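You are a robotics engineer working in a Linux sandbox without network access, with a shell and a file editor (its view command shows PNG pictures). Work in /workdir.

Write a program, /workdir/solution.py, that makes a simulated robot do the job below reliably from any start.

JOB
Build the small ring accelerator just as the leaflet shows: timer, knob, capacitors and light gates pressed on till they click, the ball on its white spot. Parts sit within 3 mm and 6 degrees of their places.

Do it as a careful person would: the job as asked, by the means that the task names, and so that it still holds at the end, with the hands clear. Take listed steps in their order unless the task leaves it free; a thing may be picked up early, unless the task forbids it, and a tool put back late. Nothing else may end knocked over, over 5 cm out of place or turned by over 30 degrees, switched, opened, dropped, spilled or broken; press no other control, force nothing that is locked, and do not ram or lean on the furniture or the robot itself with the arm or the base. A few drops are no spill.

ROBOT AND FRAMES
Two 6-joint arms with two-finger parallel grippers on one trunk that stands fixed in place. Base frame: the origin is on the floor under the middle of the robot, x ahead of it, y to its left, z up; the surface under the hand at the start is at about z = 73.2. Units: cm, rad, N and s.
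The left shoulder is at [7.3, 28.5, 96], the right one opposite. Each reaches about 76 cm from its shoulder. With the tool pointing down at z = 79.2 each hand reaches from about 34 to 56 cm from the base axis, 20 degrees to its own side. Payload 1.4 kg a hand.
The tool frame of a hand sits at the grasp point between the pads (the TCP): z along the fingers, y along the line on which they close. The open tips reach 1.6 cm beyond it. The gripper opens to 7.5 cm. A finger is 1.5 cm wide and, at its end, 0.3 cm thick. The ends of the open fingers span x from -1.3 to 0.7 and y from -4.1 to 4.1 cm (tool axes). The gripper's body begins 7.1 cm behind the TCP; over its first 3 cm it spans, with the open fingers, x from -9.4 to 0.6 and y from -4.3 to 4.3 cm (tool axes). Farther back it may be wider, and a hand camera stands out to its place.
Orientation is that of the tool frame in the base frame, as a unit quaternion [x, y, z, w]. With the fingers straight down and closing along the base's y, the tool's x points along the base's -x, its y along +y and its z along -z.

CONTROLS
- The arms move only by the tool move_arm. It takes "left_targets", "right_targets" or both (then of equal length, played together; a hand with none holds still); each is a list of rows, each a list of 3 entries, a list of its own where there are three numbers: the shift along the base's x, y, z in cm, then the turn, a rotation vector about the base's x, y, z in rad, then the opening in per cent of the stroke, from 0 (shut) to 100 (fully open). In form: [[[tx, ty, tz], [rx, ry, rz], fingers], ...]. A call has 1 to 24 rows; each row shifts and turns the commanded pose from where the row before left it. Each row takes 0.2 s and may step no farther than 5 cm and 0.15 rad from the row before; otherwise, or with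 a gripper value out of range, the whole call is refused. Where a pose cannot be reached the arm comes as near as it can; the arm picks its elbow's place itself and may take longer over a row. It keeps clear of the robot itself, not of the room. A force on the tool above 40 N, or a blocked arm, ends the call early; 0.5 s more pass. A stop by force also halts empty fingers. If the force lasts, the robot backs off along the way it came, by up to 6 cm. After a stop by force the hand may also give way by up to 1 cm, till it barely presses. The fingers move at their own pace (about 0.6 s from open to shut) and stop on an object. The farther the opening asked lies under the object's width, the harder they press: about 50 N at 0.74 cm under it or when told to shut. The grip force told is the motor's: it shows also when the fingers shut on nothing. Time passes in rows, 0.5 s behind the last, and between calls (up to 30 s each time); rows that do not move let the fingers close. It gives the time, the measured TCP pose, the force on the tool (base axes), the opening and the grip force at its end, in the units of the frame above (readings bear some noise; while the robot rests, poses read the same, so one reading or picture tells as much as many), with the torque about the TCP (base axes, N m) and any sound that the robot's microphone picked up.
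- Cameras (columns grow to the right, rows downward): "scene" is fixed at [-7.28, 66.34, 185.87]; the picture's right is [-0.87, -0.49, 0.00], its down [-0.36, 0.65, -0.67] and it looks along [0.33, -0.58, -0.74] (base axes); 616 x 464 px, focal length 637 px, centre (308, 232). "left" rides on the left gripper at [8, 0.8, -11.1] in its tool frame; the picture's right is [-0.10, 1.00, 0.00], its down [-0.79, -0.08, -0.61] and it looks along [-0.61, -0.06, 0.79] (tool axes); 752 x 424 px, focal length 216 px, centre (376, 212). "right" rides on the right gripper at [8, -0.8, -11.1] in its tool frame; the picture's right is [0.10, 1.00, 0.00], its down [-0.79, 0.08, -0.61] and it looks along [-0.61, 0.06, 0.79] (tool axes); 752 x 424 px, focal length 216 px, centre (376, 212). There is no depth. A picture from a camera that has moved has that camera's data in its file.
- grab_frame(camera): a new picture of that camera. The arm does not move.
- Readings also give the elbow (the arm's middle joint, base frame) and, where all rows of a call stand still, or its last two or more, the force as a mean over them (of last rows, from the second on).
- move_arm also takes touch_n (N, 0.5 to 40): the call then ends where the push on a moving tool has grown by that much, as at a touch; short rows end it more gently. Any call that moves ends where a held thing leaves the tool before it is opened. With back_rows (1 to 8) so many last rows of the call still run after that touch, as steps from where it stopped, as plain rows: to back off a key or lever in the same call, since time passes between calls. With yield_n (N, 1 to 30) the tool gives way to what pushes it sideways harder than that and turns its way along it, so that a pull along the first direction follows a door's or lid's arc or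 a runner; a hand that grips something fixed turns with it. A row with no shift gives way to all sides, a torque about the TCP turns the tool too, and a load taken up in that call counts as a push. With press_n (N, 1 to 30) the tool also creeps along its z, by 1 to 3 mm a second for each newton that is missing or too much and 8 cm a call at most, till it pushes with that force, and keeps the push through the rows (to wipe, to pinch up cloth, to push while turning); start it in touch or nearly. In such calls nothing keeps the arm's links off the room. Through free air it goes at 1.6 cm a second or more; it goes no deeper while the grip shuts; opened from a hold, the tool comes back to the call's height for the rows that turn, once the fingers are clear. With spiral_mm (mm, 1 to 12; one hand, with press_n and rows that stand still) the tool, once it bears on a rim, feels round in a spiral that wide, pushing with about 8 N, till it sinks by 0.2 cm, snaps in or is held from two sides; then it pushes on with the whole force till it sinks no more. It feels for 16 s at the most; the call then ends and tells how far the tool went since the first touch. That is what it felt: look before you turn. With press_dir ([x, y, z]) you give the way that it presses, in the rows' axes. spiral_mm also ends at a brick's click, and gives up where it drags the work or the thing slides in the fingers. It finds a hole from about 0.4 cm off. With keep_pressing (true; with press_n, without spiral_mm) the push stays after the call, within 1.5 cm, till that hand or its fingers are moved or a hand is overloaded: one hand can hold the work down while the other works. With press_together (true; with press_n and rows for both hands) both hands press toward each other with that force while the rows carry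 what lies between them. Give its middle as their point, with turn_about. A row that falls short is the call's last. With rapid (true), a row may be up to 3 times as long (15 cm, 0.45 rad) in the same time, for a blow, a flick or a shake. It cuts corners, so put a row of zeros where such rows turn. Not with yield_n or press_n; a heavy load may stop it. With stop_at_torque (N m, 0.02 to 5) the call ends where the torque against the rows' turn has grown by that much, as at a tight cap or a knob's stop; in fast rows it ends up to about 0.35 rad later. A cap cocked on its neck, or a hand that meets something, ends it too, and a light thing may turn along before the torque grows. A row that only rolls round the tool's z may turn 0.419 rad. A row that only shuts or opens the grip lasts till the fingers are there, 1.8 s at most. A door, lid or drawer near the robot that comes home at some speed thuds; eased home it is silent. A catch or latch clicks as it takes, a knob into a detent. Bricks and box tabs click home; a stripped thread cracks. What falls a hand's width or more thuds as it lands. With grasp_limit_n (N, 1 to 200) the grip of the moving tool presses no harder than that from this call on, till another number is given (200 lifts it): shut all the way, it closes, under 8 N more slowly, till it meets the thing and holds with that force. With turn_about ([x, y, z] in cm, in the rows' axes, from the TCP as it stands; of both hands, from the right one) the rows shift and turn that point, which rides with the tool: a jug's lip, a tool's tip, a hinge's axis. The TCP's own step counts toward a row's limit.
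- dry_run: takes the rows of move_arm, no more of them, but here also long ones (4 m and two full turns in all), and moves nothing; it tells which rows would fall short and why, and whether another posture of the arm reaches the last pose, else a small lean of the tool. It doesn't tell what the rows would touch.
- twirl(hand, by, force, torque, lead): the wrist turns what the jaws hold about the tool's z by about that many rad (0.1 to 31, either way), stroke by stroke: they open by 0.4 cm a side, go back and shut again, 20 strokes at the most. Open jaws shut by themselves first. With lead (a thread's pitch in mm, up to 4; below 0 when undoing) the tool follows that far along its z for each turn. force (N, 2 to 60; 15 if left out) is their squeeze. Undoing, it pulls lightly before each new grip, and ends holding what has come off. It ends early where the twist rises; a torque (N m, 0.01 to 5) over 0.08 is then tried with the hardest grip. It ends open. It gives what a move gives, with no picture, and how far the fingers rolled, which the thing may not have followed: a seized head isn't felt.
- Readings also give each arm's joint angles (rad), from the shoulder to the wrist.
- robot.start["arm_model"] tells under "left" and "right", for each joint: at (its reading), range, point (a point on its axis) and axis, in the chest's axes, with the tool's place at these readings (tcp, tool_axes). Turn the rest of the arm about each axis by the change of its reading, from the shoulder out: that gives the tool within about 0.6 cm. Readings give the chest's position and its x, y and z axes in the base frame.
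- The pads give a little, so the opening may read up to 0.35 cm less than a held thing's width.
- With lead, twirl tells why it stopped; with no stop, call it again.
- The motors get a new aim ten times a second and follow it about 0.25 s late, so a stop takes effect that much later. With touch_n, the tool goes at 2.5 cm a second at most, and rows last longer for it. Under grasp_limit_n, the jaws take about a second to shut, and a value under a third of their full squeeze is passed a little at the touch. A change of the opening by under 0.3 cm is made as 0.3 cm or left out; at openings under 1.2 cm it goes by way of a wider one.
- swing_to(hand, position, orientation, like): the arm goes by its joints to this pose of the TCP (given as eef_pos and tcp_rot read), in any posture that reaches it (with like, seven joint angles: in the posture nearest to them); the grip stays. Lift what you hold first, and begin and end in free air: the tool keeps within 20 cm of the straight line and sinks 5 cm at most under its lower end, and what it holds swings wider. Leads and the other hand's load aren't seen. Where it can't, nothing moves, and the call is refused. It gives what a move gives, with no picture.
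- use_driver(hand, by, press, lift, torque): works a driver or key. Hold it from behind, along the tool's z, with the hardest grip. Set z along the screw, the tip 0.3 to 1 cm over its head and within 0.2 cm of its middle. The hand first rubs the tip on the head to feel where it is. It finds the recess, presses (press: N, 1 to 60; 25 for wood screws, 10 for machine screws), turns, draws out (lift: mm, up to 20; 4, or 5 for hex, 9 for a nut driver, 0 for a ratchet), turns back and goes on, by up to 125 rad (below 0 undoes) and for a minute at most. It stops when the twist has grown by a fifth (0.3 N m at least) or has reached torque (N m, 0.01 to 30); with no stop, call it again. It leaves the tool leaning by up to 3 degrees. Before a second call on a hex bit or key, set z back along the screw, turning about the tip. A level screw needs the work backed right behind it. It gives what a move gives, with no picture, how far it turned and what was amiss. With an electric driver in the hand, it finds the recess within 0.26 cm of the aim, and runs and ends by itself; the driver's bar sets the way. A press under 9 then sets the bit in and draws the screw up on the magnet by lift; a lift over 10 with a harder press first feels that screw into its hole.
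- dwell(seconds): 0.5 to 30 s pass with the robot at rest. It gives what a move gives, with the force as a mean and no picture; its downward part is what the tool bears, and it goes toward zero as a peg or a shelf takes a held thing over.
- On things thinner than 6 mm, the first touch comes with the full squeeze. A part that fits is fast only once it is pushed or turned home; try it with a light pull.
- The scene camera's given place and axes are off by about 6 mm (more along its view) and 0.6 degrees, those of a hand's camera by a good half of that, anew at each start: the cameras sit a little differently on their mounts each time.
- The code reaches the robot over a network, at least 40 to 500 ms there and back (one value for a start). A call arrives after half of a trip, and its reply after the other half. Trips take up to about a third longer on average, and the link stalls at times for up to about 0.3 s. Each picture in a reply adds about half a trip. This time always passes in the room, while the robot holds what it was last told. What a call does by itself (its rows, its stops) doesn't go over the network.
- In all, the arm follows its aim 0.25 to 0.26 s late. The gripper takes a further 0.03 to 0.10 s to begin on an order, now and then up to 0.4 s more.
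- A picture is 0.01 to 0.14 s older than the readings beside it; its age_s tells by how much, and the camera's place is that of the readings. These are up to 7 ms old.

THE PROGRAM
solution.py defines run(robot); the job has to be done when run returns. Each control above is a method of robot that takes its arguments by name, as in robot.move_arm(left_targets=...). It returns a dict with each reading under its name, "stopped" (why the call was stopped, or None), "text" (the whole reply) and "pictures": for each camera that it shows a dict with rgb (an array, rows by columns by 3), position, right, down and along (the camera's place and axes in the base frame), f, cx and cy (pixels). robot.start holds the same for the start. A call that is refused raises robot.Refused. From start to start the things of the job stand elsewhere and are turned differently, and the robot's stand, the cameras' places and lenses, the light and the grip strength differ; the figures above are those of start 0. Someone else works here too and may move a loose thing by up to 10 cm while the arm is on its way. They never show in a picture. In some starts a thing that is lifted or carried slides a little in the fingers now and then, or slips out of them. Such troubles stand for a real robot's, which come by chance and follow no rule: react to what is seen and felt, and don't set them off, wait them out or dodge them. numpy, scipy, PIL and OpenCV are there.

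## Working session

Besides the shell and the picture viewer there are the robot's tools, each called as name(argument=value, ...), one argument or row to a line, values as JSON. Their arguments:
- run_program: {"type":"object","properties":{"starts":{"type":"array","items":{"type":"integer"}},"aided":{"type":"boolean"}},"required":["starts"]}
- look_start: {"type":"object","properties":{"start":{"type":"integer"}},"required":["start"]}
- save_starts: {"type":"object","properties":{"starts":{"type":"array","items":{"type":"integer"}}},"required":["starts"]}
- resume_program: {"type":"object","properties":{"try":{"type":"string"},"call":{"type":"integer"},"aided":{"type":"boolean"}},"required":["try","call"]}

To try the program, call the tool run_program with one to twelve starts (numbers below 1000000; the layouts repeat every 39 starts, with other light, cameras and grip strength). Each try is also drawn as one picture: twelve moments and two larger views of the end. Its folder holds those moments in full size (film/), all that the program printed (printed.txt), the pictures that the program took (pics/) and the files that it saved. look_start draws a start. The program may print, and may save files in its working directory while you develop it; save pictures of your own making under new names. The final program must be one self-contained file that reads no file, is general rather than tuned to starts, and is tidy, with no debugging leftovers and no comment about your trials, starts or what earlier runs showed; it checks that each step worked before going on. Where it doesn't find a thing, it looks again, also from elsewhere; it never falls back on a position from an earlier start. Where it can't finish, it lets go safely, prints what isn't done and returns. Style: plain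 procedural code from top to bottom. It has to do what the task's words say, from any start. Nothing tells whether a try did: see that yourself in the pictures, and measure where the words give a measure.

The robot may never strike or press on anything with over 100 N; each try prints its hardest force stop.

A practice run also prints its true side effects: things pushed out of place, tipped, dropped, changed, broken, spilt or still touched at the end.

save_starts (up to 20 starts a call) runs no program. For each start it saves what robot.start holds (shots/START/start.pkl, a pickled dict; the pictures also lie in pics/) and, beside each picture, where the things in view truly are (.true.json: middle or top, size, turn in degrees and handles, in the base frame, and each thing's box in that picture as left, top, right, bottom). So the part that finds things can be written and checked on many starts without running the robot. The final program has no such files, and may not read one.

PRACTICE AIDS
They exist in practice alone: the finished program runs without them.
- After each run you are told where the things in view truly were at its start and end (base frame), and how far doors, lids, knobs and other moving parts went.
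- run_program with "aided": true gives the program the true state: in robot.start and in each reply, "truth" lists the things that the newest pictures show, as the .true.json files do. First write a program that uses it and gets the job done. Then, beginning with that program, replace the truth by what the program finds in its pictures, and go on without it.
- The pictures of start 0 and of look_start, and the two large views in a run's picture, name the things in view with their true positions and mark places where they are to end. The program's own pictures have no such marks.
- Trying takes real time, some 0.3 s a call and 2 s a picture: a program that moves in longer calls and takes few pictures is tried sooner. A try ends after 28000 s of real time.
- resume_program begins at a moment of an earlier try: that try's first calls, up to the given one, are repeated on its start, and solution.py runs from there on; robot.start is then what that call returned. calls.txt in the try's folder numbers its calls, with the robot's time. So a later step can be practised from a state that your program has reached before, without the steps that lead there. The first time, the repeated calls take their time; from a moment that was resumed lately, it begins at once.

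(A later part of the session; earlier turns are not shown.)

```bash
cd /workdir && ls -la . src dev && wc -l src/* && cat mk.sh && cat dev/t_c.py dev/t_a.py dev/hooks.py
```

```text
.:
total 172
drwxr-xr-x 10 agent agent   4096 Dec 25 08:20 .
drwxr-xr-x 22 root  root    4096 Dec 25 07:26 ..
drwxr-xr-x  2 agent agent   4096 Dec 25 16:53 __pycache__
drwxr-xr-x  2 agent agent   4096 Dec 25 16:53 dev
-rwxr-xr-x  1 agent agent    166 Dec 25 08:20 mk.sh
drwxr-xr-x  2 agent agent   4096 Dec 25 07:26 pics
drwxr-xr-x 78 agent agent   4096 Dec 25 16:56 runs
drwxr-xr-x 22 agent agent   4096 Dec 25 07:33 shots
-rw-r--r--  1 agent agent 124169 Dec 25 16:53 solution.py
drwxr-xr-x  2 agent agent   4096 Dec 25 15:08 src
drwxr-xr-x  3 agent agent   4096 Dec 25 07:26 start0
drwxr-xr-x  2 agent agent   4096 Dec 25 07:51 v

dev:
total 35760
drwxr-xr-x  2 agent agent     4096 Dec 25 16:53 .
drwxr-xr-x 10 agent agent     4096 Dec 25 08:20 ..
-rw-r--r--  1 agent agent     2602 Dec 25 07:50 ba.py
-rw-r--r--  1 agent agent     1001 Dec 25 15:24 ball.py
-rw-r--r--  1 agent agent     2101 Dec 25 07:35 base.py
-rw-r--r--  1 agent agent      623 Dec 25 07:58 cal4.py
-rw-r--r--  1 agent agent      823 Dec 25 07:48 crops.py
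-rw-r--r--  1 agent agent     1372 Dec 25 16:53 e1.py
-rw-r--r--  1 agent agent      389 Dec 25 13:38 e2.py
-rw-r--r--  1 agent agent      361 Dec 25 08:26 ed.py
-rw-r--r--  1 agent agent      901 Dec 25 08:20 fake.py
-rw-r--r--  1 agent agent     1278 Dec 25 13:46 feas.py
-rw-r--r--  1 agent agent     3164 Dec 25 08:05 fing.py
-rw-r--r--  1 agent agent     7189 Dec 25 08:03 geo.py
-rw-r--r--  1 agent agent     2402 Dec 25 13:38 h.py
-rw-r--r--  1 agent agent     1010 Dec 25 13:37 h2.py
-rw-r--r--  1 agent agent     4899 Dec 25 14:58 hooks.py
-rw-r--r--  1 agent agent     2114 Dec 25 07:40 kin.py
-rw-r--r--  1 agent agent 36272770 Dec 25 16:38 knob.pkl
-rwxr-xr-x  1 agent agent      531 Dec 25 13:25 m.sh
-rw-r--r--  1 agent agent     2256 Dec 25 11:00 mat.py
-rw-r--r--  1 agent agent     2202 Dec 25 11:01 matba.py
-rw-r--r--  1 agent agent      505 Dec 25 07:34 mont.py
-rwxr-xr-x  1 agent agent      387 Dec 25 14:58 n.sh
-rw-r--r--  1 agent agent        0 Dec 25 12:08 notes.txt
-rw-r--r--  1 agent agent     2153 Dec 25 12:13 off.py
-rw-r--r--  1 agent agent     1065 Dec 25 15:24 q.py
-rw-r--r--  1 agent agent      758 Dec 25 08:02 reach.py
-rw-r--r--  1 agent agent      668 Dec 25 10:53 s.py
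-rw-r--r--  1 agent agent     4625 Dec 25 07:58 shapes.py
-rw-r--r--  1 agent agent   122586 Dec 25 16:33 sol_run18.py
-rw-r--r--  1 agent agent     2547 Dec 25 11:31 t.py
-rwxr-xr-x  1 agent agent     1108 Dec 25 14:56 t.sh
-rw-r--r--  1 agent agent      776 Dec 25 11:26 t2.py
-rw-r--r--  1 agent agent      411 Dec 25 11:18 t3.py
-rw-r--r--  1 agent agent      450 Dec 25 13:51 t_a.py
-rw-r--r--  1 agent agent      753 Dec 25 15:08 t_b.py
-rw-r--r--  1 agent agent      593 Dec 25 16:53 t_c.py
-rw-r--r--  1 agent agent       23 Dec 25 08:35 t_none.py
-rw-r--r--  1 agent agent     1192 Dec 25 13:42 t_p.py
-rw-r--r--  1 agent agent      892 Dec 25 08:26 t_survey.py
-rw-r--r--  1 agent agent     1016 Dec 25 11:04 t_x.py
-rw-r--r--  1 agent agent     1130 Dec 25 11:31 tp.py
-rw-r--r--  1 agent agent     1837 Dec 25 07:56 u.py
-rw-r--r--  1 agent agent      451 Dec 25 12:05 x.py
-rw-r--r--  1 agent agent     1147 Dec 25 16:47 x1.py
-rw-r--r--  1 agent agent      512 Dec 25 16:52 x2.py
-rw-r--r--  1 agent agent     1017 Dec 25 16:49 x3.py
-rw-r--r--  1 agent agent      649 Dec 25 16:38 x4.py
-rw-r--r--  1 agent agent     1117 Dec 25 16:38 x5.py
-rw-r--r--  1 agent agent      954 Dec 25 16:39 x6.py
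-rw-r--r--  1 agent agent     1856 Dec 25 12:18 x7.py
-rw-r--r--  1 agent agent      857 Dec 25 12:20 x8.py
-rw-r--r--  1 agent agent      601 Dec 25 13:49 x9.py

src:
total 144
drwxr-xr-x  2 agent agent  4096 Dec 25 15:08 .
drwxr-xr-x 10 agent agent  4096 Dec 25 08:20 ..
-rw-r--r--  1 agent agent  7497 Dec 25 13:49 1_core.py
-rw-r--r--  1 agent agent 17033 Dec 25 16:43 2_shapes.py
-rw-r--r--  1 agent agent 15951 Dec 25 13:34 3_fit.py
-rw-r--r--  1 agent agent 21631 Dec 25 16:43 4_find.py
-rw-r--r--  1 agent agent 18219 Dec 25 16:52 5_move.py
-rw-r--r--  1 agent agent 12531 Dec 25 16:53 6_plan.py
-rw-r--r--  1 agent agent 24607 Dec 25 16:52 7_act.py
-rw-r--r--  1 agent agent  1208 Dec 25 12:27 8_run.py
   209 src/1_core.py
   359 src/2_shapes.py
   336 src/3_fit.py
   386 src/4_find.py
   406 src/5_move.py
   215 src/6_plan.py
   555 src/7_act.py
    42 src/8_run.py
  2508 total
#!/bin/bash
# mk.sh [extra files]: development build
cd /workdir; cat src/*.py "$@" dev/hooks.py > solution.py; python -m py_compile solution.py && wc -l solution.py


def run(robot):
    CAP.time, CAP.troubles = 1200, 16
    set_up(robot)
    prepare()
    save_world()
    far = max([p for p in world.parts if p.kind is GATE and p.pose is not None], key=lambda p: norm(p.pose[:2, 3] - [6, -30]))
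    for _ in range(14):
        if far.stops or time.time() - T0 > CAP.time: break
        try:
            seek_nearby()
            if far.pose is None: seek_everywhere([GATE])
            else: advance(far)
        except Trouble as trouble:
            note("TROUBLE", trouble)
            for arm in world.arms: recover(arm)
    note("MISSING", far.stops)


def run(robot):
    CAP.time, CAP.troubles = 3600, 6
    set_up(robot)
    prepare()
    save_world()
    for kind in STEPS:
        needs = {"knob": [TIMER], "light gate": [BLUE_COIL, ORANGE_COIL], "ball": [ORANGE_COIL]}.get(kind.name, [])
        if time.time() - T0 < CAP.time and not any(loose(k) for k in needs): build(kind)
    finish()
    note("MISSING", [part.kind.name for part in world.parts if part.kind.places and part.place is None])


# ---- development hooks
import pickle, os, time, sys, traceback
np.set_printoptions(precision=2, suppress=True, linewidth=200)
LOG = []
T0 = time.time()
SHOW = Record(n=0, on=True, pic=0, call=0)
def note(*a):
    with open('notes.txt', 'a') as f: print(f"[{time.time()-T0:.0f}s c{SHOW.call} p{SHOW.pic}]", *[round(float(v), 2) if isinstance(v, (float, np.floating)) else v for v in a], file=f if SHOW.on else sys.stdout)
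def overlay(view, items, screens=(), z=None, size=520):
    rgb = (view.light.clip(0, 1) ** (1 / 2.2) * 255).astype(np.uint8)
    uvs = [visible_edges(view, s, T, screens).pixels for s, T in items]
    a = np.concatenate(uvs + [np.zeros((0, 2))])
    if not len(a): a = np.array([[0, 0], view.size])
    crop = np.r_[np.maximum(a.min(0) - 22, 0), np.minimum(a.max(0) + 22, view.size)].astype(int)
    z = z or min(6, size / max(crop[2:] - crop[:2]) if max(crop[2:] - crop[:2]) < 300 else 1.6)
    im = cv2.resize(rgb[crop[1]:crop[3], crop[0]:crop[2]], None, fx=z, fy=z, interpolation=cv2.INTER_CUBIC)
    for uv, col in zip(uvs, [(0, 255, 255), (255, 0, 255), (255, 255, 0)] * 9):
        for u, v in (uv - crop[:2] + .5) * z - .5: cv2.circle(im, (int(round(u * 16)), int(round(v * 16))), 12, col, -1, cv2.LINE_AA, 4)
    return im[::-1, ::-1].copy()
def show(tag, view, shape, fit, screens=()):
    if not SHOW.on or fit is None: return
    os.makedirs('show', exist_ok=True); SHOW.n += 1
    im = overlay(view, [(shape, fit.pose)], screens)
    cv2.putText(im, f"p{SHOW.pic} {tag} {fit.score:.2f}", (4, 16), 0, .5, (255, 255, 255), 1)
    cv2.imwrite(f'show/{SHOW.pic:03d}_{SHOW.n:04d}_{tag}.jpg', im[:, :, ::-1])
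class Logged:
    def __init__(s, r):
        s.r = r; s.start = r.start; s.Refused = r.Refused; s.keep('start', {}, r.start)
    def keep(s, name, kw, r):
        d = {k: r[k] for k in r.keys() if k != 'pictures'}; d['call'] = name; d['args'] = kw
        if r.get('pictures'):
            d['pictures'] = {c: {k: (cv2.imencode('.png', np.asarray(p[k]))[1] if k == 'rgb' else p[k]) for k in p.keys()} for c, p in r['pictures'].items()}
        if hasattr(world, 'state'): d['state'] = world.state.copy()
        if name == 'grab_frame': d['world'] = world_dict()
        with open('log.pkl', 'ab') as f: pickle.dump(d, f)
        if 'truth' in d: SHOW.truth = d['truth']
    def __getattr__(s, name):
        def call(**kw):
            SHOW.call += 1; SHOW.pic += name == 'grab_frame'
            r = getattr(s.r, name)(**kw); s.keep(name, kw, r)
            odd = [l for l in r['text'].split('\n') if l and not l.startswith(('left_', 'right_', 'chest', 'time', 'stops so far', 'right joints', 'left joints', 'head pan')) and 'as much as was asked' not in l]
            if odd and name != 'grab_frame': note('TEXT', odd)
            return r
        return call
_run = run
def run(robot):
    try: _run(Logged(robot))
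    except Exception as e: note(traceback.format_exc()); print('CRASH', repr(e))
    import resource; note('END', 'cpu', time.process_time(), 'MB', resource.getrusage(resource.RUSAGE_SELF).ru_maxrss // 1024)
def world_dict():
    d = {k: v for k, v in world.__dict__.items() if k not in ('robot', 'reply', 'built', 'fixed', 'parts', 'arms')}
    def place(p): return None if p.place is None else [q is p.place for q in p.kind.places].index(True)
    d['parts'] = [{**p.__dict__, 'kind': p.kind.name, 'place': place(p), 'blame': 0} for p in world.parts]
    d['arms'] = [{**a.__dict__, 'load': None if a.load is None else [p is a.load for p in world.parts].index(True)} for a in world.arms]
    d['SHOW'] = (SHOW.call, SHOW.pic)
    return d
def save_world():
    """a checkpoint to resume from"""
    os.makedirs('cp', exist_ok=True)
    pickle.dump(world_dict(), open(f'cp/{SHOW.call:04d}.pkl', 'wb')); note('CHECKPOINT', SHOW.call)
try: START = int(os.getcwd().split('_start')[-1])
except ValueError: START = 0
CAP = Record(time=1e9, troubles=3)
def checkpoint(kind):
    save_world()
    return time.time() - T0 > CAP.time or sum(p.failures for p in world.parts if p.kind is kind) >= CAP.troubles
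def set_up_resume(robot, path):
    load_world(robot, path)
    read_arms(robot.start)
    for arm in world.arms: arm.aim = stated_tool(arm, arm.q)
def load_world(robot, path):
    d = pickle.load(open(path, 'rb')) if isinstance(path, str) else dict(path); SHOW.call, SHOW.pic = d.pop('SHOW')
    world.__dict__.update(d); world.robot = robot
    world.parts = [Record(**p) for p in d['parts']]
    for p in world.parts:
        p.kind = [k for k in BY_SIZE if k.name == p.kind][0]
        if p.place is not None: p.place = p.kind.places[p.place]
    world.arms = [Record(**a) for a in d['arms']]
    for a in world.arms:
        if a.load is not None: a.load = world.parts[a.load]
    world.fixed = fixed_relief()
    world.built = joined([(BARE_BOARD, shift())] + [(p.kind.shape, p.place) for p in world.parts if p.place is not None])
```

```bash
cd /workdir && cat src/1_core.py src/2_shapes.py
```

```text
"""Builds the small ring accelerator from its kit.

The hand cameras find the board and the parts by their colours and edges. Pictures of the
board also calibrate each arm. A planner picks grasps, with stops on the mat where a part
has to be turned over or handed to the other arm. Lengths are in cm, angles in rad.
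"""
import itertools
from contextlib import suppress
from functools import partial
from types import SimpleNamespace as Record

import cv2
import numpy as np
from scipy.spatial import ConvexHull
from scipy.spatial.transform import Rotation

PI = np.pi
DEG = PI / 180
MAT_TOP = 73.2
MAT_THICKNESS = 0.2
BOARD_TOP = MAT_TOP + 1.0
STROKE = 7.5

world = Record()


class Trouble(Exception):
    """A step has not worked and has to be taken up afresh."""


# ---------------------------------------------------------------- poses (4 x 4 matrices)

def shift(x=0.0, y=0.0, z=0.0):
    x, y, z = np.broadcast_arrays(x, y, z)
    T = np.tile(np.eye(4), x.shape + (1, 1))
    T[..., 0, 3], T[..., 1, 3], T[..., 2, 3] = x, y, z
    return T


def turn(axis, angle):
    i, j = {"x": (1, 2), "y": (2, 0), "z": (0, 1)}[axis]
    T = np.tile(np.eye(4), np.shape(angle) + (1, 1))
    T[..., i, i] = T[..., j, j] = np.cos(angle)
    T[..., j, i] = np.sin(angle)
    T[..., i, j] = -np.sin(angle)
    return T


def pose(position, axes):
    T = np.eye(4)
    u, _, v = np.linalg.svd(np.asarray(axes, float))
    T[:3, :3], T[:3, 3] = u @ v, position
    return T


def inverse(T):
    return np.linalg.inv(T)


def carry(T, points):
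    """The points, moved by one pose or by each of several."""
    return np.asarray(points, float) @ np.swapaxes(T[..., :3, :3], -1, -2) + T[..., None, :3, 3]


def nudge(step):
    """The pose of a shift and a rotation vector."""
    T = shift(*step[:3])
    T[:3, :3] = cv2.Rodrigues(np.array(step[3:], float))[0]
    return T


def gap(A, B):
    """The shift and rotation vector that lead from A to B, in the axes of A."""
    T = inverse(A) @ B
    return np.r_[T[:3, 3], Rotation.from_matrix(T[:3, :3]).as_rotvec()]


def stride(A, B):
    """The shift and rotation vector that lead from A to B, in the outer axes."""
    return (gap(A, B).reshape(2, 3) @ A[:3, :3].T).ravel()


def moved(T, step):
    """The pose after a shift and a turn about its own origin, in the outer axes."""
    return shift(*(T[:3, 3] + step[:3])) @ nudge(np.r_[0, 0, 0, step[3:]]) @ shift(*-T[:3, 3]) @ T


def adjoint(T):
    """Takes a small step from the inner axes of T to the outer ones."""
    R = T[:3, :3]
    return np.block([[R, np.cross(T[:3, 3], R.T).T], [np.zeros((3, 3)), R]])


def spread(length, angle):
    """The covariance of a small step; each argument is one deviation or three."""
    return np.diag(np.r_[np.broadcast_to(length, 3), np.broadcast_to(angle, 3)] ** 2)


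def restated(covariance, T):
    return adjoint(T) @ covariance @ adjoint(T).T


def norm(v):
    return np.linalg.norm(v, axis=-1)


def unit(v):
    return v / np.maximum(norm(v), 1e-9)[..., None]


# ---------------------------------------------------------------- the arms' kinematics

JOINT_RANGE = np.array([[-2.57, 3.0], [-1.52, 2.04], [0.05, 3.04], [-1.525, 1.525], [0.045, 3.09], [-2.05, 2.05]])
# With its elbow any straighter than this, the arm shakes.
LEAST_ELBOW = 0.5
UPPER_ARM, FOREARM, WRIST_LINK, WRIST_TO_TCP = 26.4, (-6.0, 0, 24.5), 7.4, (4.4, 0, 16.63)
# An arm's errors: six joint offsets, its base's pose, its camera's pose, and the sag of three joints.
ERROR_SPREAD = np.r_[np.array([0.8, 0.8, 0.8, 2.8, 2, 2.5]) * DEG, 1.1, 0.5, 0.6, np.array([0.25, 0.7, 0.05]) * DEG,
                     [0.4] * 3, [0.4 * DEG] * 3, np.array([0.3, 0.8, 1.5]) * DEG]
USUAL_SAG = np.array([0.45, 0.6, 2.0]) * DEG


def link_frames(arm, q):
    """The frames of elbow, wrist pitch, wrist yaw and tool on the arm's own base."""
    q = np.moveaxis(q, -1, 0)
    elbow = turn("z", arm.side * q[0]) @ shift(x=2) @ turn("y", q[1]) @ shift(z=UPPER_ARM)
    pitch = elbow @ turn("y", q[2]) @ shift(*FOREARM)
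    yaw = pitch @ turn("y", q[3]) @ shift(z=WRIST_LINK)
    tool = yaw @ turn("x", arm.side * (q[4] - PI / 2)) @ turn("z", arm.side * q[5]) @ shift(*WRIST_TO_TCP)
    return elbow, pitch, yaw, tool


def solve_joints(arm, T, least_bend=0.0):
    """The joint angles for tool poses on the arm's own base; beyond its reach, the arm points toward them."""
    R = T[..., :3, :3]
    x, y, z = np.moveaxis(T[..., :3, 3] - R @ WRIST_TO_TCP, -1, 0)
    heading = np.arctan2(y, x)
    c, s = np.cos(heading), np.sin(heading)
    pitch = np.arctan2(c * R[..., 0, 2] + s * R[..., 1, 2], R[..., 2, 2]) % (2 * PI)
    across = [c * R[..., 1, k] - s * R[..., 0, k] for k in range(3)]
    out = np.hypot(x, y) - 2 - WRIST_LINK * np.sin(pitch)
    up = z - WRIST_LINK * np.cos(pitch)
    fore = norm(FOREARM)
    cosine = (out ** 2 + up ** 2 - UPPER_ARM ** 2 - fore ** 2) / (2 * UPPER_ARM * fore)
    bend = np.arccos(np.clip(cosine, -1, np.cos(least_bend)))
    shoulder = np.arctan2(out, up) - np.arctan2(fore * np.sin(bend), UPPER_ARM + fore * np.cos(bend))
    elbow = bend - np.arctan2(FOREARM[0], FOREARM[2])
    return np.stack([arm.side * heading, shoulder, elbow, pitch - shoulder - elbow,
                     PI / 2 - arm.side * np.arcsin(np.clip(across[2], -1, 1)),
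                     arm.side * np.arctan2(across[0], across[1])], -1)


def calibration(arm, state=None):
    """The arm's true base, its true camera mount and all its errors."""
    errors = (world.state if state is None else state)[arm.slot]
    return arm.base @ nudge(errors[6:12]), arm.mount @ nudge(errors[12:18]), errors


def joint_errors(errors, q):
    """How far the joints truly stand from their readings: offsets, and sag under the arm's weight."""
    leans = np.sin(np.cumsum(q[..., 1:4], -1) - [0, 0.24, 0]) * [0.87, 0.55, 0.19]
    result = np.zeros(np.shape(q)) + errors[:6]
    result[..., 1:4] += np.cumsum(leans[..., ::-1], -1)[..., ::-1] * (USUAL_SAG + errors[18:])
    return result


def true_frames(arm, q, state=None):
    base, _, errors = calibration(arm, state)
    return [base @ frame for frame in link_frames(arm, q + joint_errors(errors, q))]


def tool_at(arm, q, state=None):
    """Where the tool truly is at these joint readings."""
    return true_frames(arm, q, state)[3]


def camera_at(arm, q, state=None):
    return tool_at(arm, q, state) @ calibration(arm, state)[1]


def joints_for(arm, T, least_bend=0.0):
    """The joint readings at which the tool truly has these poses."""
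    base, _, errors = calibration(arm)
    q = solve_joints(arm, inverse(base) @ T, least_bend)
    return q - joint_errors(errors, q - joint_errors(errors, q))


def nearest_joints(arm, T):
    """The joint readings for these poses, or for the nearest ones that the arm can take."""
    return joints_for(arm, T, 0.24).clip(*JOINT_RANGE.T)


def slack(q):
    """How far the joints stay from their limits; below zero where they cannot be had."""
    return np.minimum(np.minimum(q - JOINT_RANGE[:, 0], JOINT_RANGE[:, 1] - q).min(-1), q[..., 2] - LEAST_ELBOW)


# The landmarks lie level; the filter's state holds their x, y and yaw behind the errors of both arms.
BOARD = Record(slot=np.arange(42, 45), top=BOARD_TOP)
MAT = Record(slot=np.arange(45, 48), top=MAT_TOP)


def landmark_pose(landmark, state=None):
    x, y, yaw = (world.state if state is None else state)[landmark.slot]
    return shift(x, y, landmark.top) @ turn("z", yaw)


def board_pose():
    return landmark_pose(BOARD)


# ---------------------------------------------------------------- shapes
# A shape is a set of edge samples, for fitting it to pictures, and of convex solids, for
# hidden edges, silhouettes and clearances. Patches are solids of another colour.

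def sketch(step=0.2):
    return Record(samples=[], solids=[], patches=[], step=step)


def add_edge(s, a, b, weight=1.0, drawn=0, radius=0.0):
    """A straight edge, a drawn line or, with a radius, one flank of a cylinder."""
    a, b = np.array(a, float), np.array(b, float)
    n = max(1, round(norm(b - a) / s.step))
    for t in (np.arange(n) + 0.5) / n:
        s.samples.append(np.r_[a + (b - a) * t, unit(b - a), radius, drawn, weight])


def add_path(s, points, weight=1.0, closed=True):
    for a, b in zip(points, points[1:] + points[:1] if closed else points[1:]):
        add_edge(s, a, b, weight)


def add_arc(s, T, radius, start=0.0, end=2 * PI, weight=1.0, drawn=0):
    n = max(8, int((end - start) * radius / s.step))
    for at in T @ turn("z", start + (end - start) * (np.arange(n) + 0.5) / n) @ shift(x=radius):
        s.samples.append(np.r_[at[:3, 3], at[:3, 1], 0, drawn, weight])


def rectangle(x0, x1, y0, y1, z):
    return [(x0, y0, z), (x1, y0, z), (x1, y1, z), (x0, y1, z)]


def block(x0, x1, y0, y1, z0, z1):
    return np.array(rectangle(x0, x1, y0, y1, z0) + rectangle(x0, x1, y0, y1, z1), float)


def cylinder(T, radius, height):
    ring = (turn("z", np.arange(12) * PI / 6) @ shift(x=radius))[:, :3, 3]
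    return carry(T, np.r_[ring, ring + [0, 0, height]])


def add_box(s, *limits, foot=1.0, solid=True):
    corners = block(*limits)
    add_path(s, list(corners[:4]), foot)
    add_path(s, list(corners[4:]))
    for a, b in zip(corners[:4], corners[4:]):
        add_edge(s, a, b)
    if solid:
        s.solids.append(corners)


def add_drum(s, T, radius, height, top=1.0, foot=1.0, own_colour=True):
    add_arc(s, T, radius, weight=foot)
    add_arc(s, T @ shift(z=height), radius, weight=top)
    for side in (-1, 1):
        add_edge(s, *carry(T, [(0, 0, 0), (0, 0, height)]), radius=side * radius)
    s.solids.append(cylinder(T, radius, height))
    if not own_colour:
        s.patches.append((s.solids[-1], None))


def add_eyelet(s, x, y, radius, height):
    add_drum(s, shift(x, y), radius, height, foot=0.5)
    for z in (0, height):
        add_arc(s, shift(x, y, z), 0.325)


def finished(s):
    rows = np.array([row for row in s.samples if row[8] > 0]).reshape(-1, 9)
    planes = [np.unique(ConvexHull(solid).equations.round(5), axis=0) for solid in s.solids]
    return Record(points=rows[:, :3], tangents=rows[:, 3:6], traits=rows[:, 6:] * [1, 1, s.step],
                  solids=s.solids, planes=planes, patches=s.patches)


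def joined(members):
    """One shape from several, each with its pose."""
    return Record(points=np.concatenate([carry(T, s.points) for s, T in members]),
                  tangents=np.concatenate([s.tangents @ T[:3, :3].T for s, T in members]),
                  traits=np.concatenate([s.traits for s, _ in members]),
                  solids=[carry(T, solid) for s, T in members for solid in s.solids],
                  planes=[planes @ inverse(T) for s, T in members for planes in s.planes], patches=[])


BOARD_HALF, MAT_HALF = (17.6, 12.8), (19.41, 49.92)
PINS = [(a * x, b * y) for x, y in ((3.8, 10.7), (6.2, 10.7), (15.7, 1.2)) for a in (-1, 1) for b in (-1, 1)]
PIN_HEIGHT, SOCKET_HEIGHT, TRACK_HEIGHT, EYELET_HEIGHT, TIMER_HEIGHT, SHAFT_X = 1.9, 0.6, 2.57, 0.57, 2.35, 1.94


def board_shape(outline_only=False):
    s = sketch(0.3)
    x, y = BOARD_HALF
    add_box(s, -x, x, -y, y, MAT_TOP - BOARD_TOP, 0, foot=0)
    if outline_only:
        return finished(s)
    for side in (-1, 1):
        for radius in (6.32, 9.72):
            add_edge(s, (-5, side * radius, 0), (5, side * radius, 0), drawn=1)
            add_arc(s, shift(x=5 * side) @ turn("z", -side * PI / 2), radius, 0, PI, drawn=1)
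        add_path(s, rectangle(-2.18, 2.18, side * 10.83, side * 12.2, 0))
    for pin in PINS:
        add_drum(s, shift(*pin), 0.3, PIN_HEIGHT - 0.3, top=0, foot=0)
        s.solids[-1] = cylinder(shift(*pin), 0.3, PIN_HEIGHT)
    for x, half in ((0, 3.56), (-7.6, 1.46), (7.6, 1.46)):
        x0, x1, y = x - half, x + half, 2.36
        add_box(s, x0, x1, -y, y, 0, SOCKET_HEIGHT, solid=False)
        add_box(s, x0 + 0.3, x1 - 0.3, 0.3 - y, y - 0.3, 0, SOCKET_HEIGHT, solid=False)
        for wall in ((x0, x0 + 0.3, -y, y), (x1 - 0.3, x1, -y, y), (x0, x1, -y, 0.3 - y), (x0, x1, y - 0.3, y)):
            s.solids.append(block(*wall, 0, SOCKET_HEIGHT))
    return finished(s)


def mat_shape():
    s = sketch(1.0)
    x, y = MAT_HALF
    add_path(s, rectangle(-x, x, -y, y, 0))
    return finished(s)


PROFILE = [(-1.6, 0), (-1.6, TRACK_HEIGHT), (-0.78, TRACK_HEIGHT), (-0.44, 1.92),
           (0.44, 1.92), (0.78, TRACK_HEIGHT), (1.6, TRACK_HEIGHT), (1.6, 0)]
PROFILE_WEIGHTS = (0.5, 1, 1, 0.5, 0.5, 1, 1, 0.5)


def track_solids(a, b):
    """The two walls and the floor of the track between two of its cross-sections."""
    return [np.array([end[i] for end in (a, b) for i in piece]) for piece in ((0, 1, 2, 3), (4, 5, 6, 7), (0, 3, 4, 7))]


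def coil_shape():
    s = sketch()
    axis = shift(z=2.6) @ turn("y", PI / 2)
    for side in (-1, 1):
        inner, outer = ([(side * x, y, z) for y, z in PROFILE] for x in (1.8, 4.95))
        add_path(s, outer)
        for a, b, weight in zip(inner, outer, PROFILE_WEIGHTS):
            add_edge(s, a, b, weight)
        s.solids += track_solids(inner, outer) + [block(side * 3.8 - 0.55, side * 3.8 + 0.55, -2.3, -1.6, 0, EYELET_HEIGHT)]
        add_drum(s, axis @ shift(z=side * 1.5), 2.3, side * 0.3)
        add_eyelet(s, side * 3.8, -2.7, 0.88, EYELET_HEIGHT)
        add_drum(s, shift(-3.5, side * 1.21, TRACK_HEIGHT), 0.17, 0.55, top=0, foot=0, own_colour=False)
    add_drum(s, axis @ shift(z=-1.5), 2.0, 3.0, top=0, foot=0, own_colour=False)
    return finished(s)


def curve_shape():
    """A quarter circle of track, with its origin in its own middle."""
    s = sketch()
    angles = np.linspace(0.0075, PI / 2 - 0.0075, 13)
    for (y, z), weight in zip(PROFILE, PROFILE_WEIGHTS):
        add_arc(s, shift(z=z), 8 + y, angles[0], angles[-1], weight)
    sections = [list(carry(T, [(8 + y, 0, z) for y, z in PROFILE])) for T in turn("z", angles)]
    for a, b in zip(sections, sections[1:]):
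        s.solids += track_solids(a, b)
    for end, order in ((0, [0, 1, 2]), (-1, [1, 0, 2])):
        add_path(s, sections[end])
        add_eyelet(s, *np.array([10.7, 1.2])[order[:2]], 0.88, EYELET_HEIGHT)
        s.solids.append(block(9.4, 10.3, 0.65, 1.75, 0, EYELET_HEIGHT)[:, order])
    return joined([(finished(s), inverse(CURVE_MIDDLE))])


CURVE_MIDDLE = turn("z", PI / 4) @ shift(x=8)


def clip_shape():
    s = sketch(0.15)
    add_box(s, -0.6, 0.6, -0.72, 0.72, 0, 3.28, foot=0.5)
    for side in (-1, 1):
        add_eyelet(s, side * 1.2, 0, 0.82, 0.72)
    return finished(s)


def gate_shape():
    s = sketch(0.15)
    add_box(s, -0.65, 0.65, -1.7, 1.7, 1.36, 2.78)
    add_arc(s, shift(z=2.81), 0.28, weight=0.5)
    s.patches.append((cylinder(shift(z=2.8), 0.4, 0), None))
    for side in (-1, 1):
        add_box(s, -0.62, 0.62, side * 0.82, side * 1.69, 0.91, 1.36)
        add_drum(s, shift(y=side * 1.21), 0.41, 0.91, top=0)
    return finished(s)


def capacitor_shape():
    s = sketch()
    add_box(s, -1.1, 1.1, -2, 2, 0, 3.4)
    s.patches += [(np.array(rectangle(-0.7, 0.7, -1.6, 1.6, 3.4)), None)]
    return finished(s)


def timer_shape():
    s = sketch()
    add_box(s, -3.2, 3.2, -2, 2, 0, TIMER_HEIGHT, foot=0.7)
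    display = rectangle(-2.8, 0.6, -0.4, 1.2, TIMER_HEIGHT)
    add_path(s, display)
    s.patches += [(np.array(rectangle(-2.8, 0.6, -1.7, -0.6, TIMER_HEIGHT)), None), (np.array(display), (0, 0, 1))]
    add_drum(s, shift(SHAFT_X, 0, TIMER_HEIGHT), 0.6, 0.23, foot=0, own_colour=False)
    add_drum(s, shift(SHAFT_X, 0, TIMER_HEIGHT + 0.23), 0.27, 1.2, top=0, foot=0, own_colour=False)
    return finished(s)


def knob_shape():
    s = sketch(0.12)
    add_drum(s, shift(), 0.97, 1.46, top=0.5, foot=0.7)
    add_arc(s, shift(z=1.7), 0.81)
    s.solids.append(cylinder(shift(), 0.81, 1.7))
    s.patches.append((cylinder(shift(), 0.3, 0), (0, 0, -1)))
    return finished(s)


BALL_RADIUS = 0.7


def ball_shape():
    """The bright part of the mirror ball. Each sample stands for the outline in one direction."""
    s = sketch(0.12)
    directions = [(turn("z", 2.4 * k) @ turn("y", np.arccos(1 - (k + 0.5) / 30)))[:3, 2] for k in range(60)]
    s.samples = [np.r_[0, 0, 0.22, d, 0.52, 2, 0.6] for d in directions]
    s.solids.append(0.54 * np.array(directions) + [0, 0, 0.22])
    return finished(s)


def disc_shape():
    s = sketch()
    add_drum(s, shift(), 2.1, 0.7, foot=0.5)
    return finished(s)


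FINGER_TIP = 1.55
FINGER_SECTIONS = np.array([(FINGER_TIP, -0.73, 0.3), (-1.1, -2.55, 0.76), (-4.9, -5.2, 2.35), (-6.2, -9.4, 2.55)])


def finger_shape(side):
    """One finger in the tool's frame with the gripper shut; sections are z, far x and thickness."""
    s = sketch(0.15)
    flank = [(0.6, side * y, z) for z, _, y in FINGER_SECTIONS]
    add_path(s, flank, closed=False)
    add_path(s, [(0.6, side * 0.33, -5.35), (0.6, -side * 0.06, FINGER_TIP), flank[0]], closed=False)
    add_path(s, [(0.6, -side * 0.06, FINGER_TIP), (-0.73, 0, FINGER_TIP), (-4.71, 0, -4.3)], closed=False)
    sections = [rectangle(x, 0.6, side * 0.02, side * y, z) for z, x, y in FINGER_SECTIONS]
    for section in sections[1:]:
        section[1] = (0.6, side * 0.3, section[1][2])
    s.solids = [np.array(a + b) for a, b in zip(sections, sections[1:])]
    return finished(s)


def palm_shape():
    s = sketch()
    s.solids = [block(-9.4, 0.6, -4.7, 4.7, -10.1, -6.0), cylinder(shift(-4.4, 0, -22), 3.4, 12)]
    return finished(s)


FINGERS = {side: finger_shape(side) for side in (-1, 1)}
PALM = palm_shape()
BARE_BOARD = board_shape()
MAT_EDGE = mat_shape()


def gripper_shape(opening):
    return joined([(PALM, shift())] + [(FINGERS[side], shift(y=side * opening / 2)) for side in (-1, 1)])


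# ---------------------------------------------------------------- the kit

def rest_pose(shape, middle, down):
    """How a shape comes to lie when it is laid with this direction down, its middle over the origin."""
    corners = np.concatenate(shape.solids)
    planes = ConvexHull(corners).equations
    down = unit(np.array(down, float))
    for _ in range(9):
        down = planes[(-(planes @ np.r_[middle, 1]) / np.maximum(planes[:, :3] @ down, 1e-9)).argmin(), :3]
    level = np.eye(3)[abs(down).argmin()]
    T = pose((0, 0, 0), [np.cross(np.cross(down, level), down), np.cross(level, down), -down]) @ shift(*-np.array(middle))
    return shift(z=-carry(T, corners)[:, 2].min()) @ T


def pinches(axis, width, spots, cost=0.0, step=10):
    """Grasps across an axis at some spots, from all round it: tool pose, width and cost."""
    across = {"x": turn("z", PI / 2), "y": shift(), "z": turn("x", PI / 2)}[axis]
    return [(shift(*spot) @ across @ turn("x", flip) @ turn("y", angle) @ shift(x, 0, depth - FINGER_TIP), width, cost + extra)
            for spot in spots for flip in (0, PI) for angle in np.arange(0, 360, step) * DEG
            for x, depth, extra in ((0.25, 0.9, 0), (0.15, 0.5, 0.3), (-0.15, 0.4, 0.6))]


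def make_kind(name, colour, shape, middle, grasps, places, turns=1, downs=((0, 0, -1),), rims=(0.0,), clicks=False, drop=0.0, berth=0.0):
    """A kind of part.

    It looks the same after so many turns about z. Off its mark, it comes to rest on a rim, so high above its place.
    It may be let go up to drop above its place, and is kept a berth along its x while it passes its neighbours.
    """
    others = [down for down in np.r_[np.eye(3), -np.eye(3)[2 * (turns > 1):]] if tuple(down) not in downs]
    tools, widths, costs = (np.array(column) for column in zip(*grasps)) if grasps else ([], [], [])
    return Record(name=name, colour=colour, shape=shape, middle=np.array(middle, float), places=places,
                  tools=tools, widths=widths, costs=costs, twins=turn("z", np.arange(turns) * 2 * PI / turns),
                  rests=np.array([rest_pose(shape, middle, down) for down in [*downs, *others]]), usual_rests=len(downs),
                  radius=norm(np.concatenate(shape.solids) - middle).max(), rims=np.array(rims), engage=max(rims),
                  clicks=clicks, drop=drop, berth=berth)


def coil_kind(colour, yaw):
    grasps = (pinches("y", 4.6, [(0, 0, 2.9)]) + pinches("y", 3.2, [(-3.1, 0, 1.8), (3.1, 0, 1.8)], 1.5)
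              + pinches("z", 4.6, [(0, 0, 2.6)], 1))
    return make_kind(colour + " coil", colour, coil_shape(), (0, -0.1, 2.0), grasps, [turn("z", yaw) @ shift(y=-8)], rims=[PIN_HEIGHT])


def curve_kind():
    """The pads have to bear evenly on the inner wall, or they would turn the curve."""
    pad = np.linspace([(0.6, 0, FINGER_TIP), (-0.73, 0, FINGER_TIP)], [(0.6, 0, -2.5), (-3.5, 0, -2.5)], 40).reshape(-1, 3)
    grasps = []
    for tool, width, cost in pinches("x", 3.2, [(0, 0, 1.5)]):
        _, along, height = carry(tool, pad).T
        along = along[height < TRACK_HEIGHT - 0.1]
        tool = shift(y=-(along.min() + along.max()) / 2) @ tool
        grasps += [(shift(x=-8) @ turn("z", angle * DEG) @ shift(x=8) @ tool, width, cost + extra)
                   for angle, extra in ((0, 0), (-15, 0.7), (15, 0.7), (-30, 1.8), (30, 1.8))]
    places = [shift(x) @ turn("z", k * PI / 2) @ CURVE_MIDDLE for k, x in enumerate((5, -5, -5, 5))]
    return make_kind("track curve", "grey", curve_shape(), (-0.7, 0, 1.2), grasps + pinches("z", TRACK_HEIGHT, [(0, 0, 1.3)], 1),
                     places, rims=[TRACK_HEIGHT, PIN_HEIGHT], berth=0.15)


HALF_LAP = np.concatenate([shift(np.arange(-5, 5, 0.2), -8), shift(x=5) @ turn("z", np.arange(0, PI, 0.025)) @ shift(y=-8)])
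TRACK_LINE = shift(z=1.92 + BALL_RADIUS) @ np.concatenate([HALF_LAP, turn("z", PI) @ HALF_LAP])


def ball_kind():
    """Its place is tilted, so that the fingers lean away from the coil. The last two grasps take it from the track."""
    kind = make_kind("ball", "pale", ball_shape(), (0, 0, 0), [], [shift(3.65, -8, 1.92 + BALL_RADIUS) @ turn("y", 4 * DEG)], 24, drop=0.6)
    kind.tools = np.array([turn("y", PI) @ shift(x, 0, depth - FINGER_TIP) for x, depth in ((0.05, 0.28), (-0.25, 0.25), (0.05, -0.35), (-0.4, -0.35))])
    kind.widths, kind.costs = np.full(4, 2 * BALL_RADIUS), np.array([0, 1.5, 30, 36])
    kind.twins = np.concatenate([kind.twins @ turn("y", pitch * DEG) for pitch in range(-50, 31, 10)])
    kind.rests = shift(z=[BALL_RADIUS])
    return kind


SIDEWAYS = ((1, 0, 0), (0, 0, -1))
TIMER = make_kind("timer", "purple", timer_shape(), (0, 0, 1.2),
                  pinches("y", 4, [(0, 0, 1.6)]) + pinches("y", 4, [(-1.5, 0, 1.6), (1.5, 0, 1.6)], 1)
                  + pinches("x", 6.4, [(0, 0, 1.6)], 1) + pinches("z", TIMER_HEIGHT, [(-0.5, 0, 1.2)], 1),
                  [shift()], rims=[SOCKET_HEIGHT], clicks=True)
CAPACITOR = make_kind("capacitor", "red", capacitor_shape(), (0, 0, 1.7),
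                      pinches("y", 4, [(0, 0, 1.8)]) + pinches("y", 4, [(x, 0, z) for x in (-0.5, 0.5) for z in (1.8, 2.6)], 0.3, step=5)
                      + pinches("x", 2.2, [(0, 0, 2.2)]) + pinches("z", 3.4, [(0, 0, 1.7)], 0.3),
                      [shift(x=-7.6), shift(x=7.6)], 2, SIDEWAYS, [SOCKET_HEIGHT], True)
KNOB = make_kind("knob", "pale", knob_shape(), (0, 0, 0.85), pinches("y", 1.94, [(0, 0, 1.1)]) + pinches("z", 1.7, [(0, 0, 0.85)], 1),
                 [shift(SHAFT_X, 0, TIMER_HEIGHT + 0.23)], 24, rims=[1.15], clicks=True)
ORANGE_COIL, BLUE_COIL, CURVE, BALL = coil_kind("orange", 0), coil_kind("blue", PI), curve_kind(), ball_kind()
CLIP = make_kind("lock clip", "yellow", clip_shape(), (0, 0, 1.2),
                 pinches("x", 1.2, [(0, 0, 2.4)]) + pinches("y", 1.44, [(0, 0, 2.4)]) + pinches("x", 1.2, [(0, 0, 2.8)], 0.3)
                 + pinches("y", 1.44, [(0, 0, 2.85)], 0.3) + pinches("z", 3.28, [(0, 0, 1.64)], 1),
                 [shift(x, y, EYELET_HEIGHT) @ turn("z", 0 if y else PI / 2)
                  for x, y in ((-5, -10.7), (5, -10.7), (-5, 10.7), (5, 10.7), (-15.7, 0), (15.7, 0))],
                 2, rims=[PIN_HEIGHT - EYELET_HEIGHT])
GATE = make_kind("light gate", "dark", gate_shape(), (0, 0, 1.75),
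                 pinches("y", 3.4, [(0, 0, 2.05)]) + pinches("y", 3.4, [(x, 0, 2.15) for x in (-0.45, -0.2, 0.2, 0.45)], 0.4, step=5)
                 + pinches("y", 3.4, [(0, 0, 1.3), (0, 0, 2.5)], 3)
                 + pinches("x", 1.3, [(0, 0, 2.2)]) + pinches("z", 2.78, [(x, y, 1.39) for x in (-0.3, 0.3) for y in (-1.21, 1.21)], 2),
                 [shift(-3.5, -8, TRACK_HEIGHT), shift(3.5, 8, TRACK_HEIGHT)], 2, SIDEWAYS, [0.65], True)
DISC = make_kind("green disc", "lime", disc_shape(), (0, 0, 0.3), [], [], 24)
STEPS = [CAPACITOR, TIMER, KNOB, BLUE_COIL, ORANGE_COIL, CURVE, CLIP, GATE, BALL]
```

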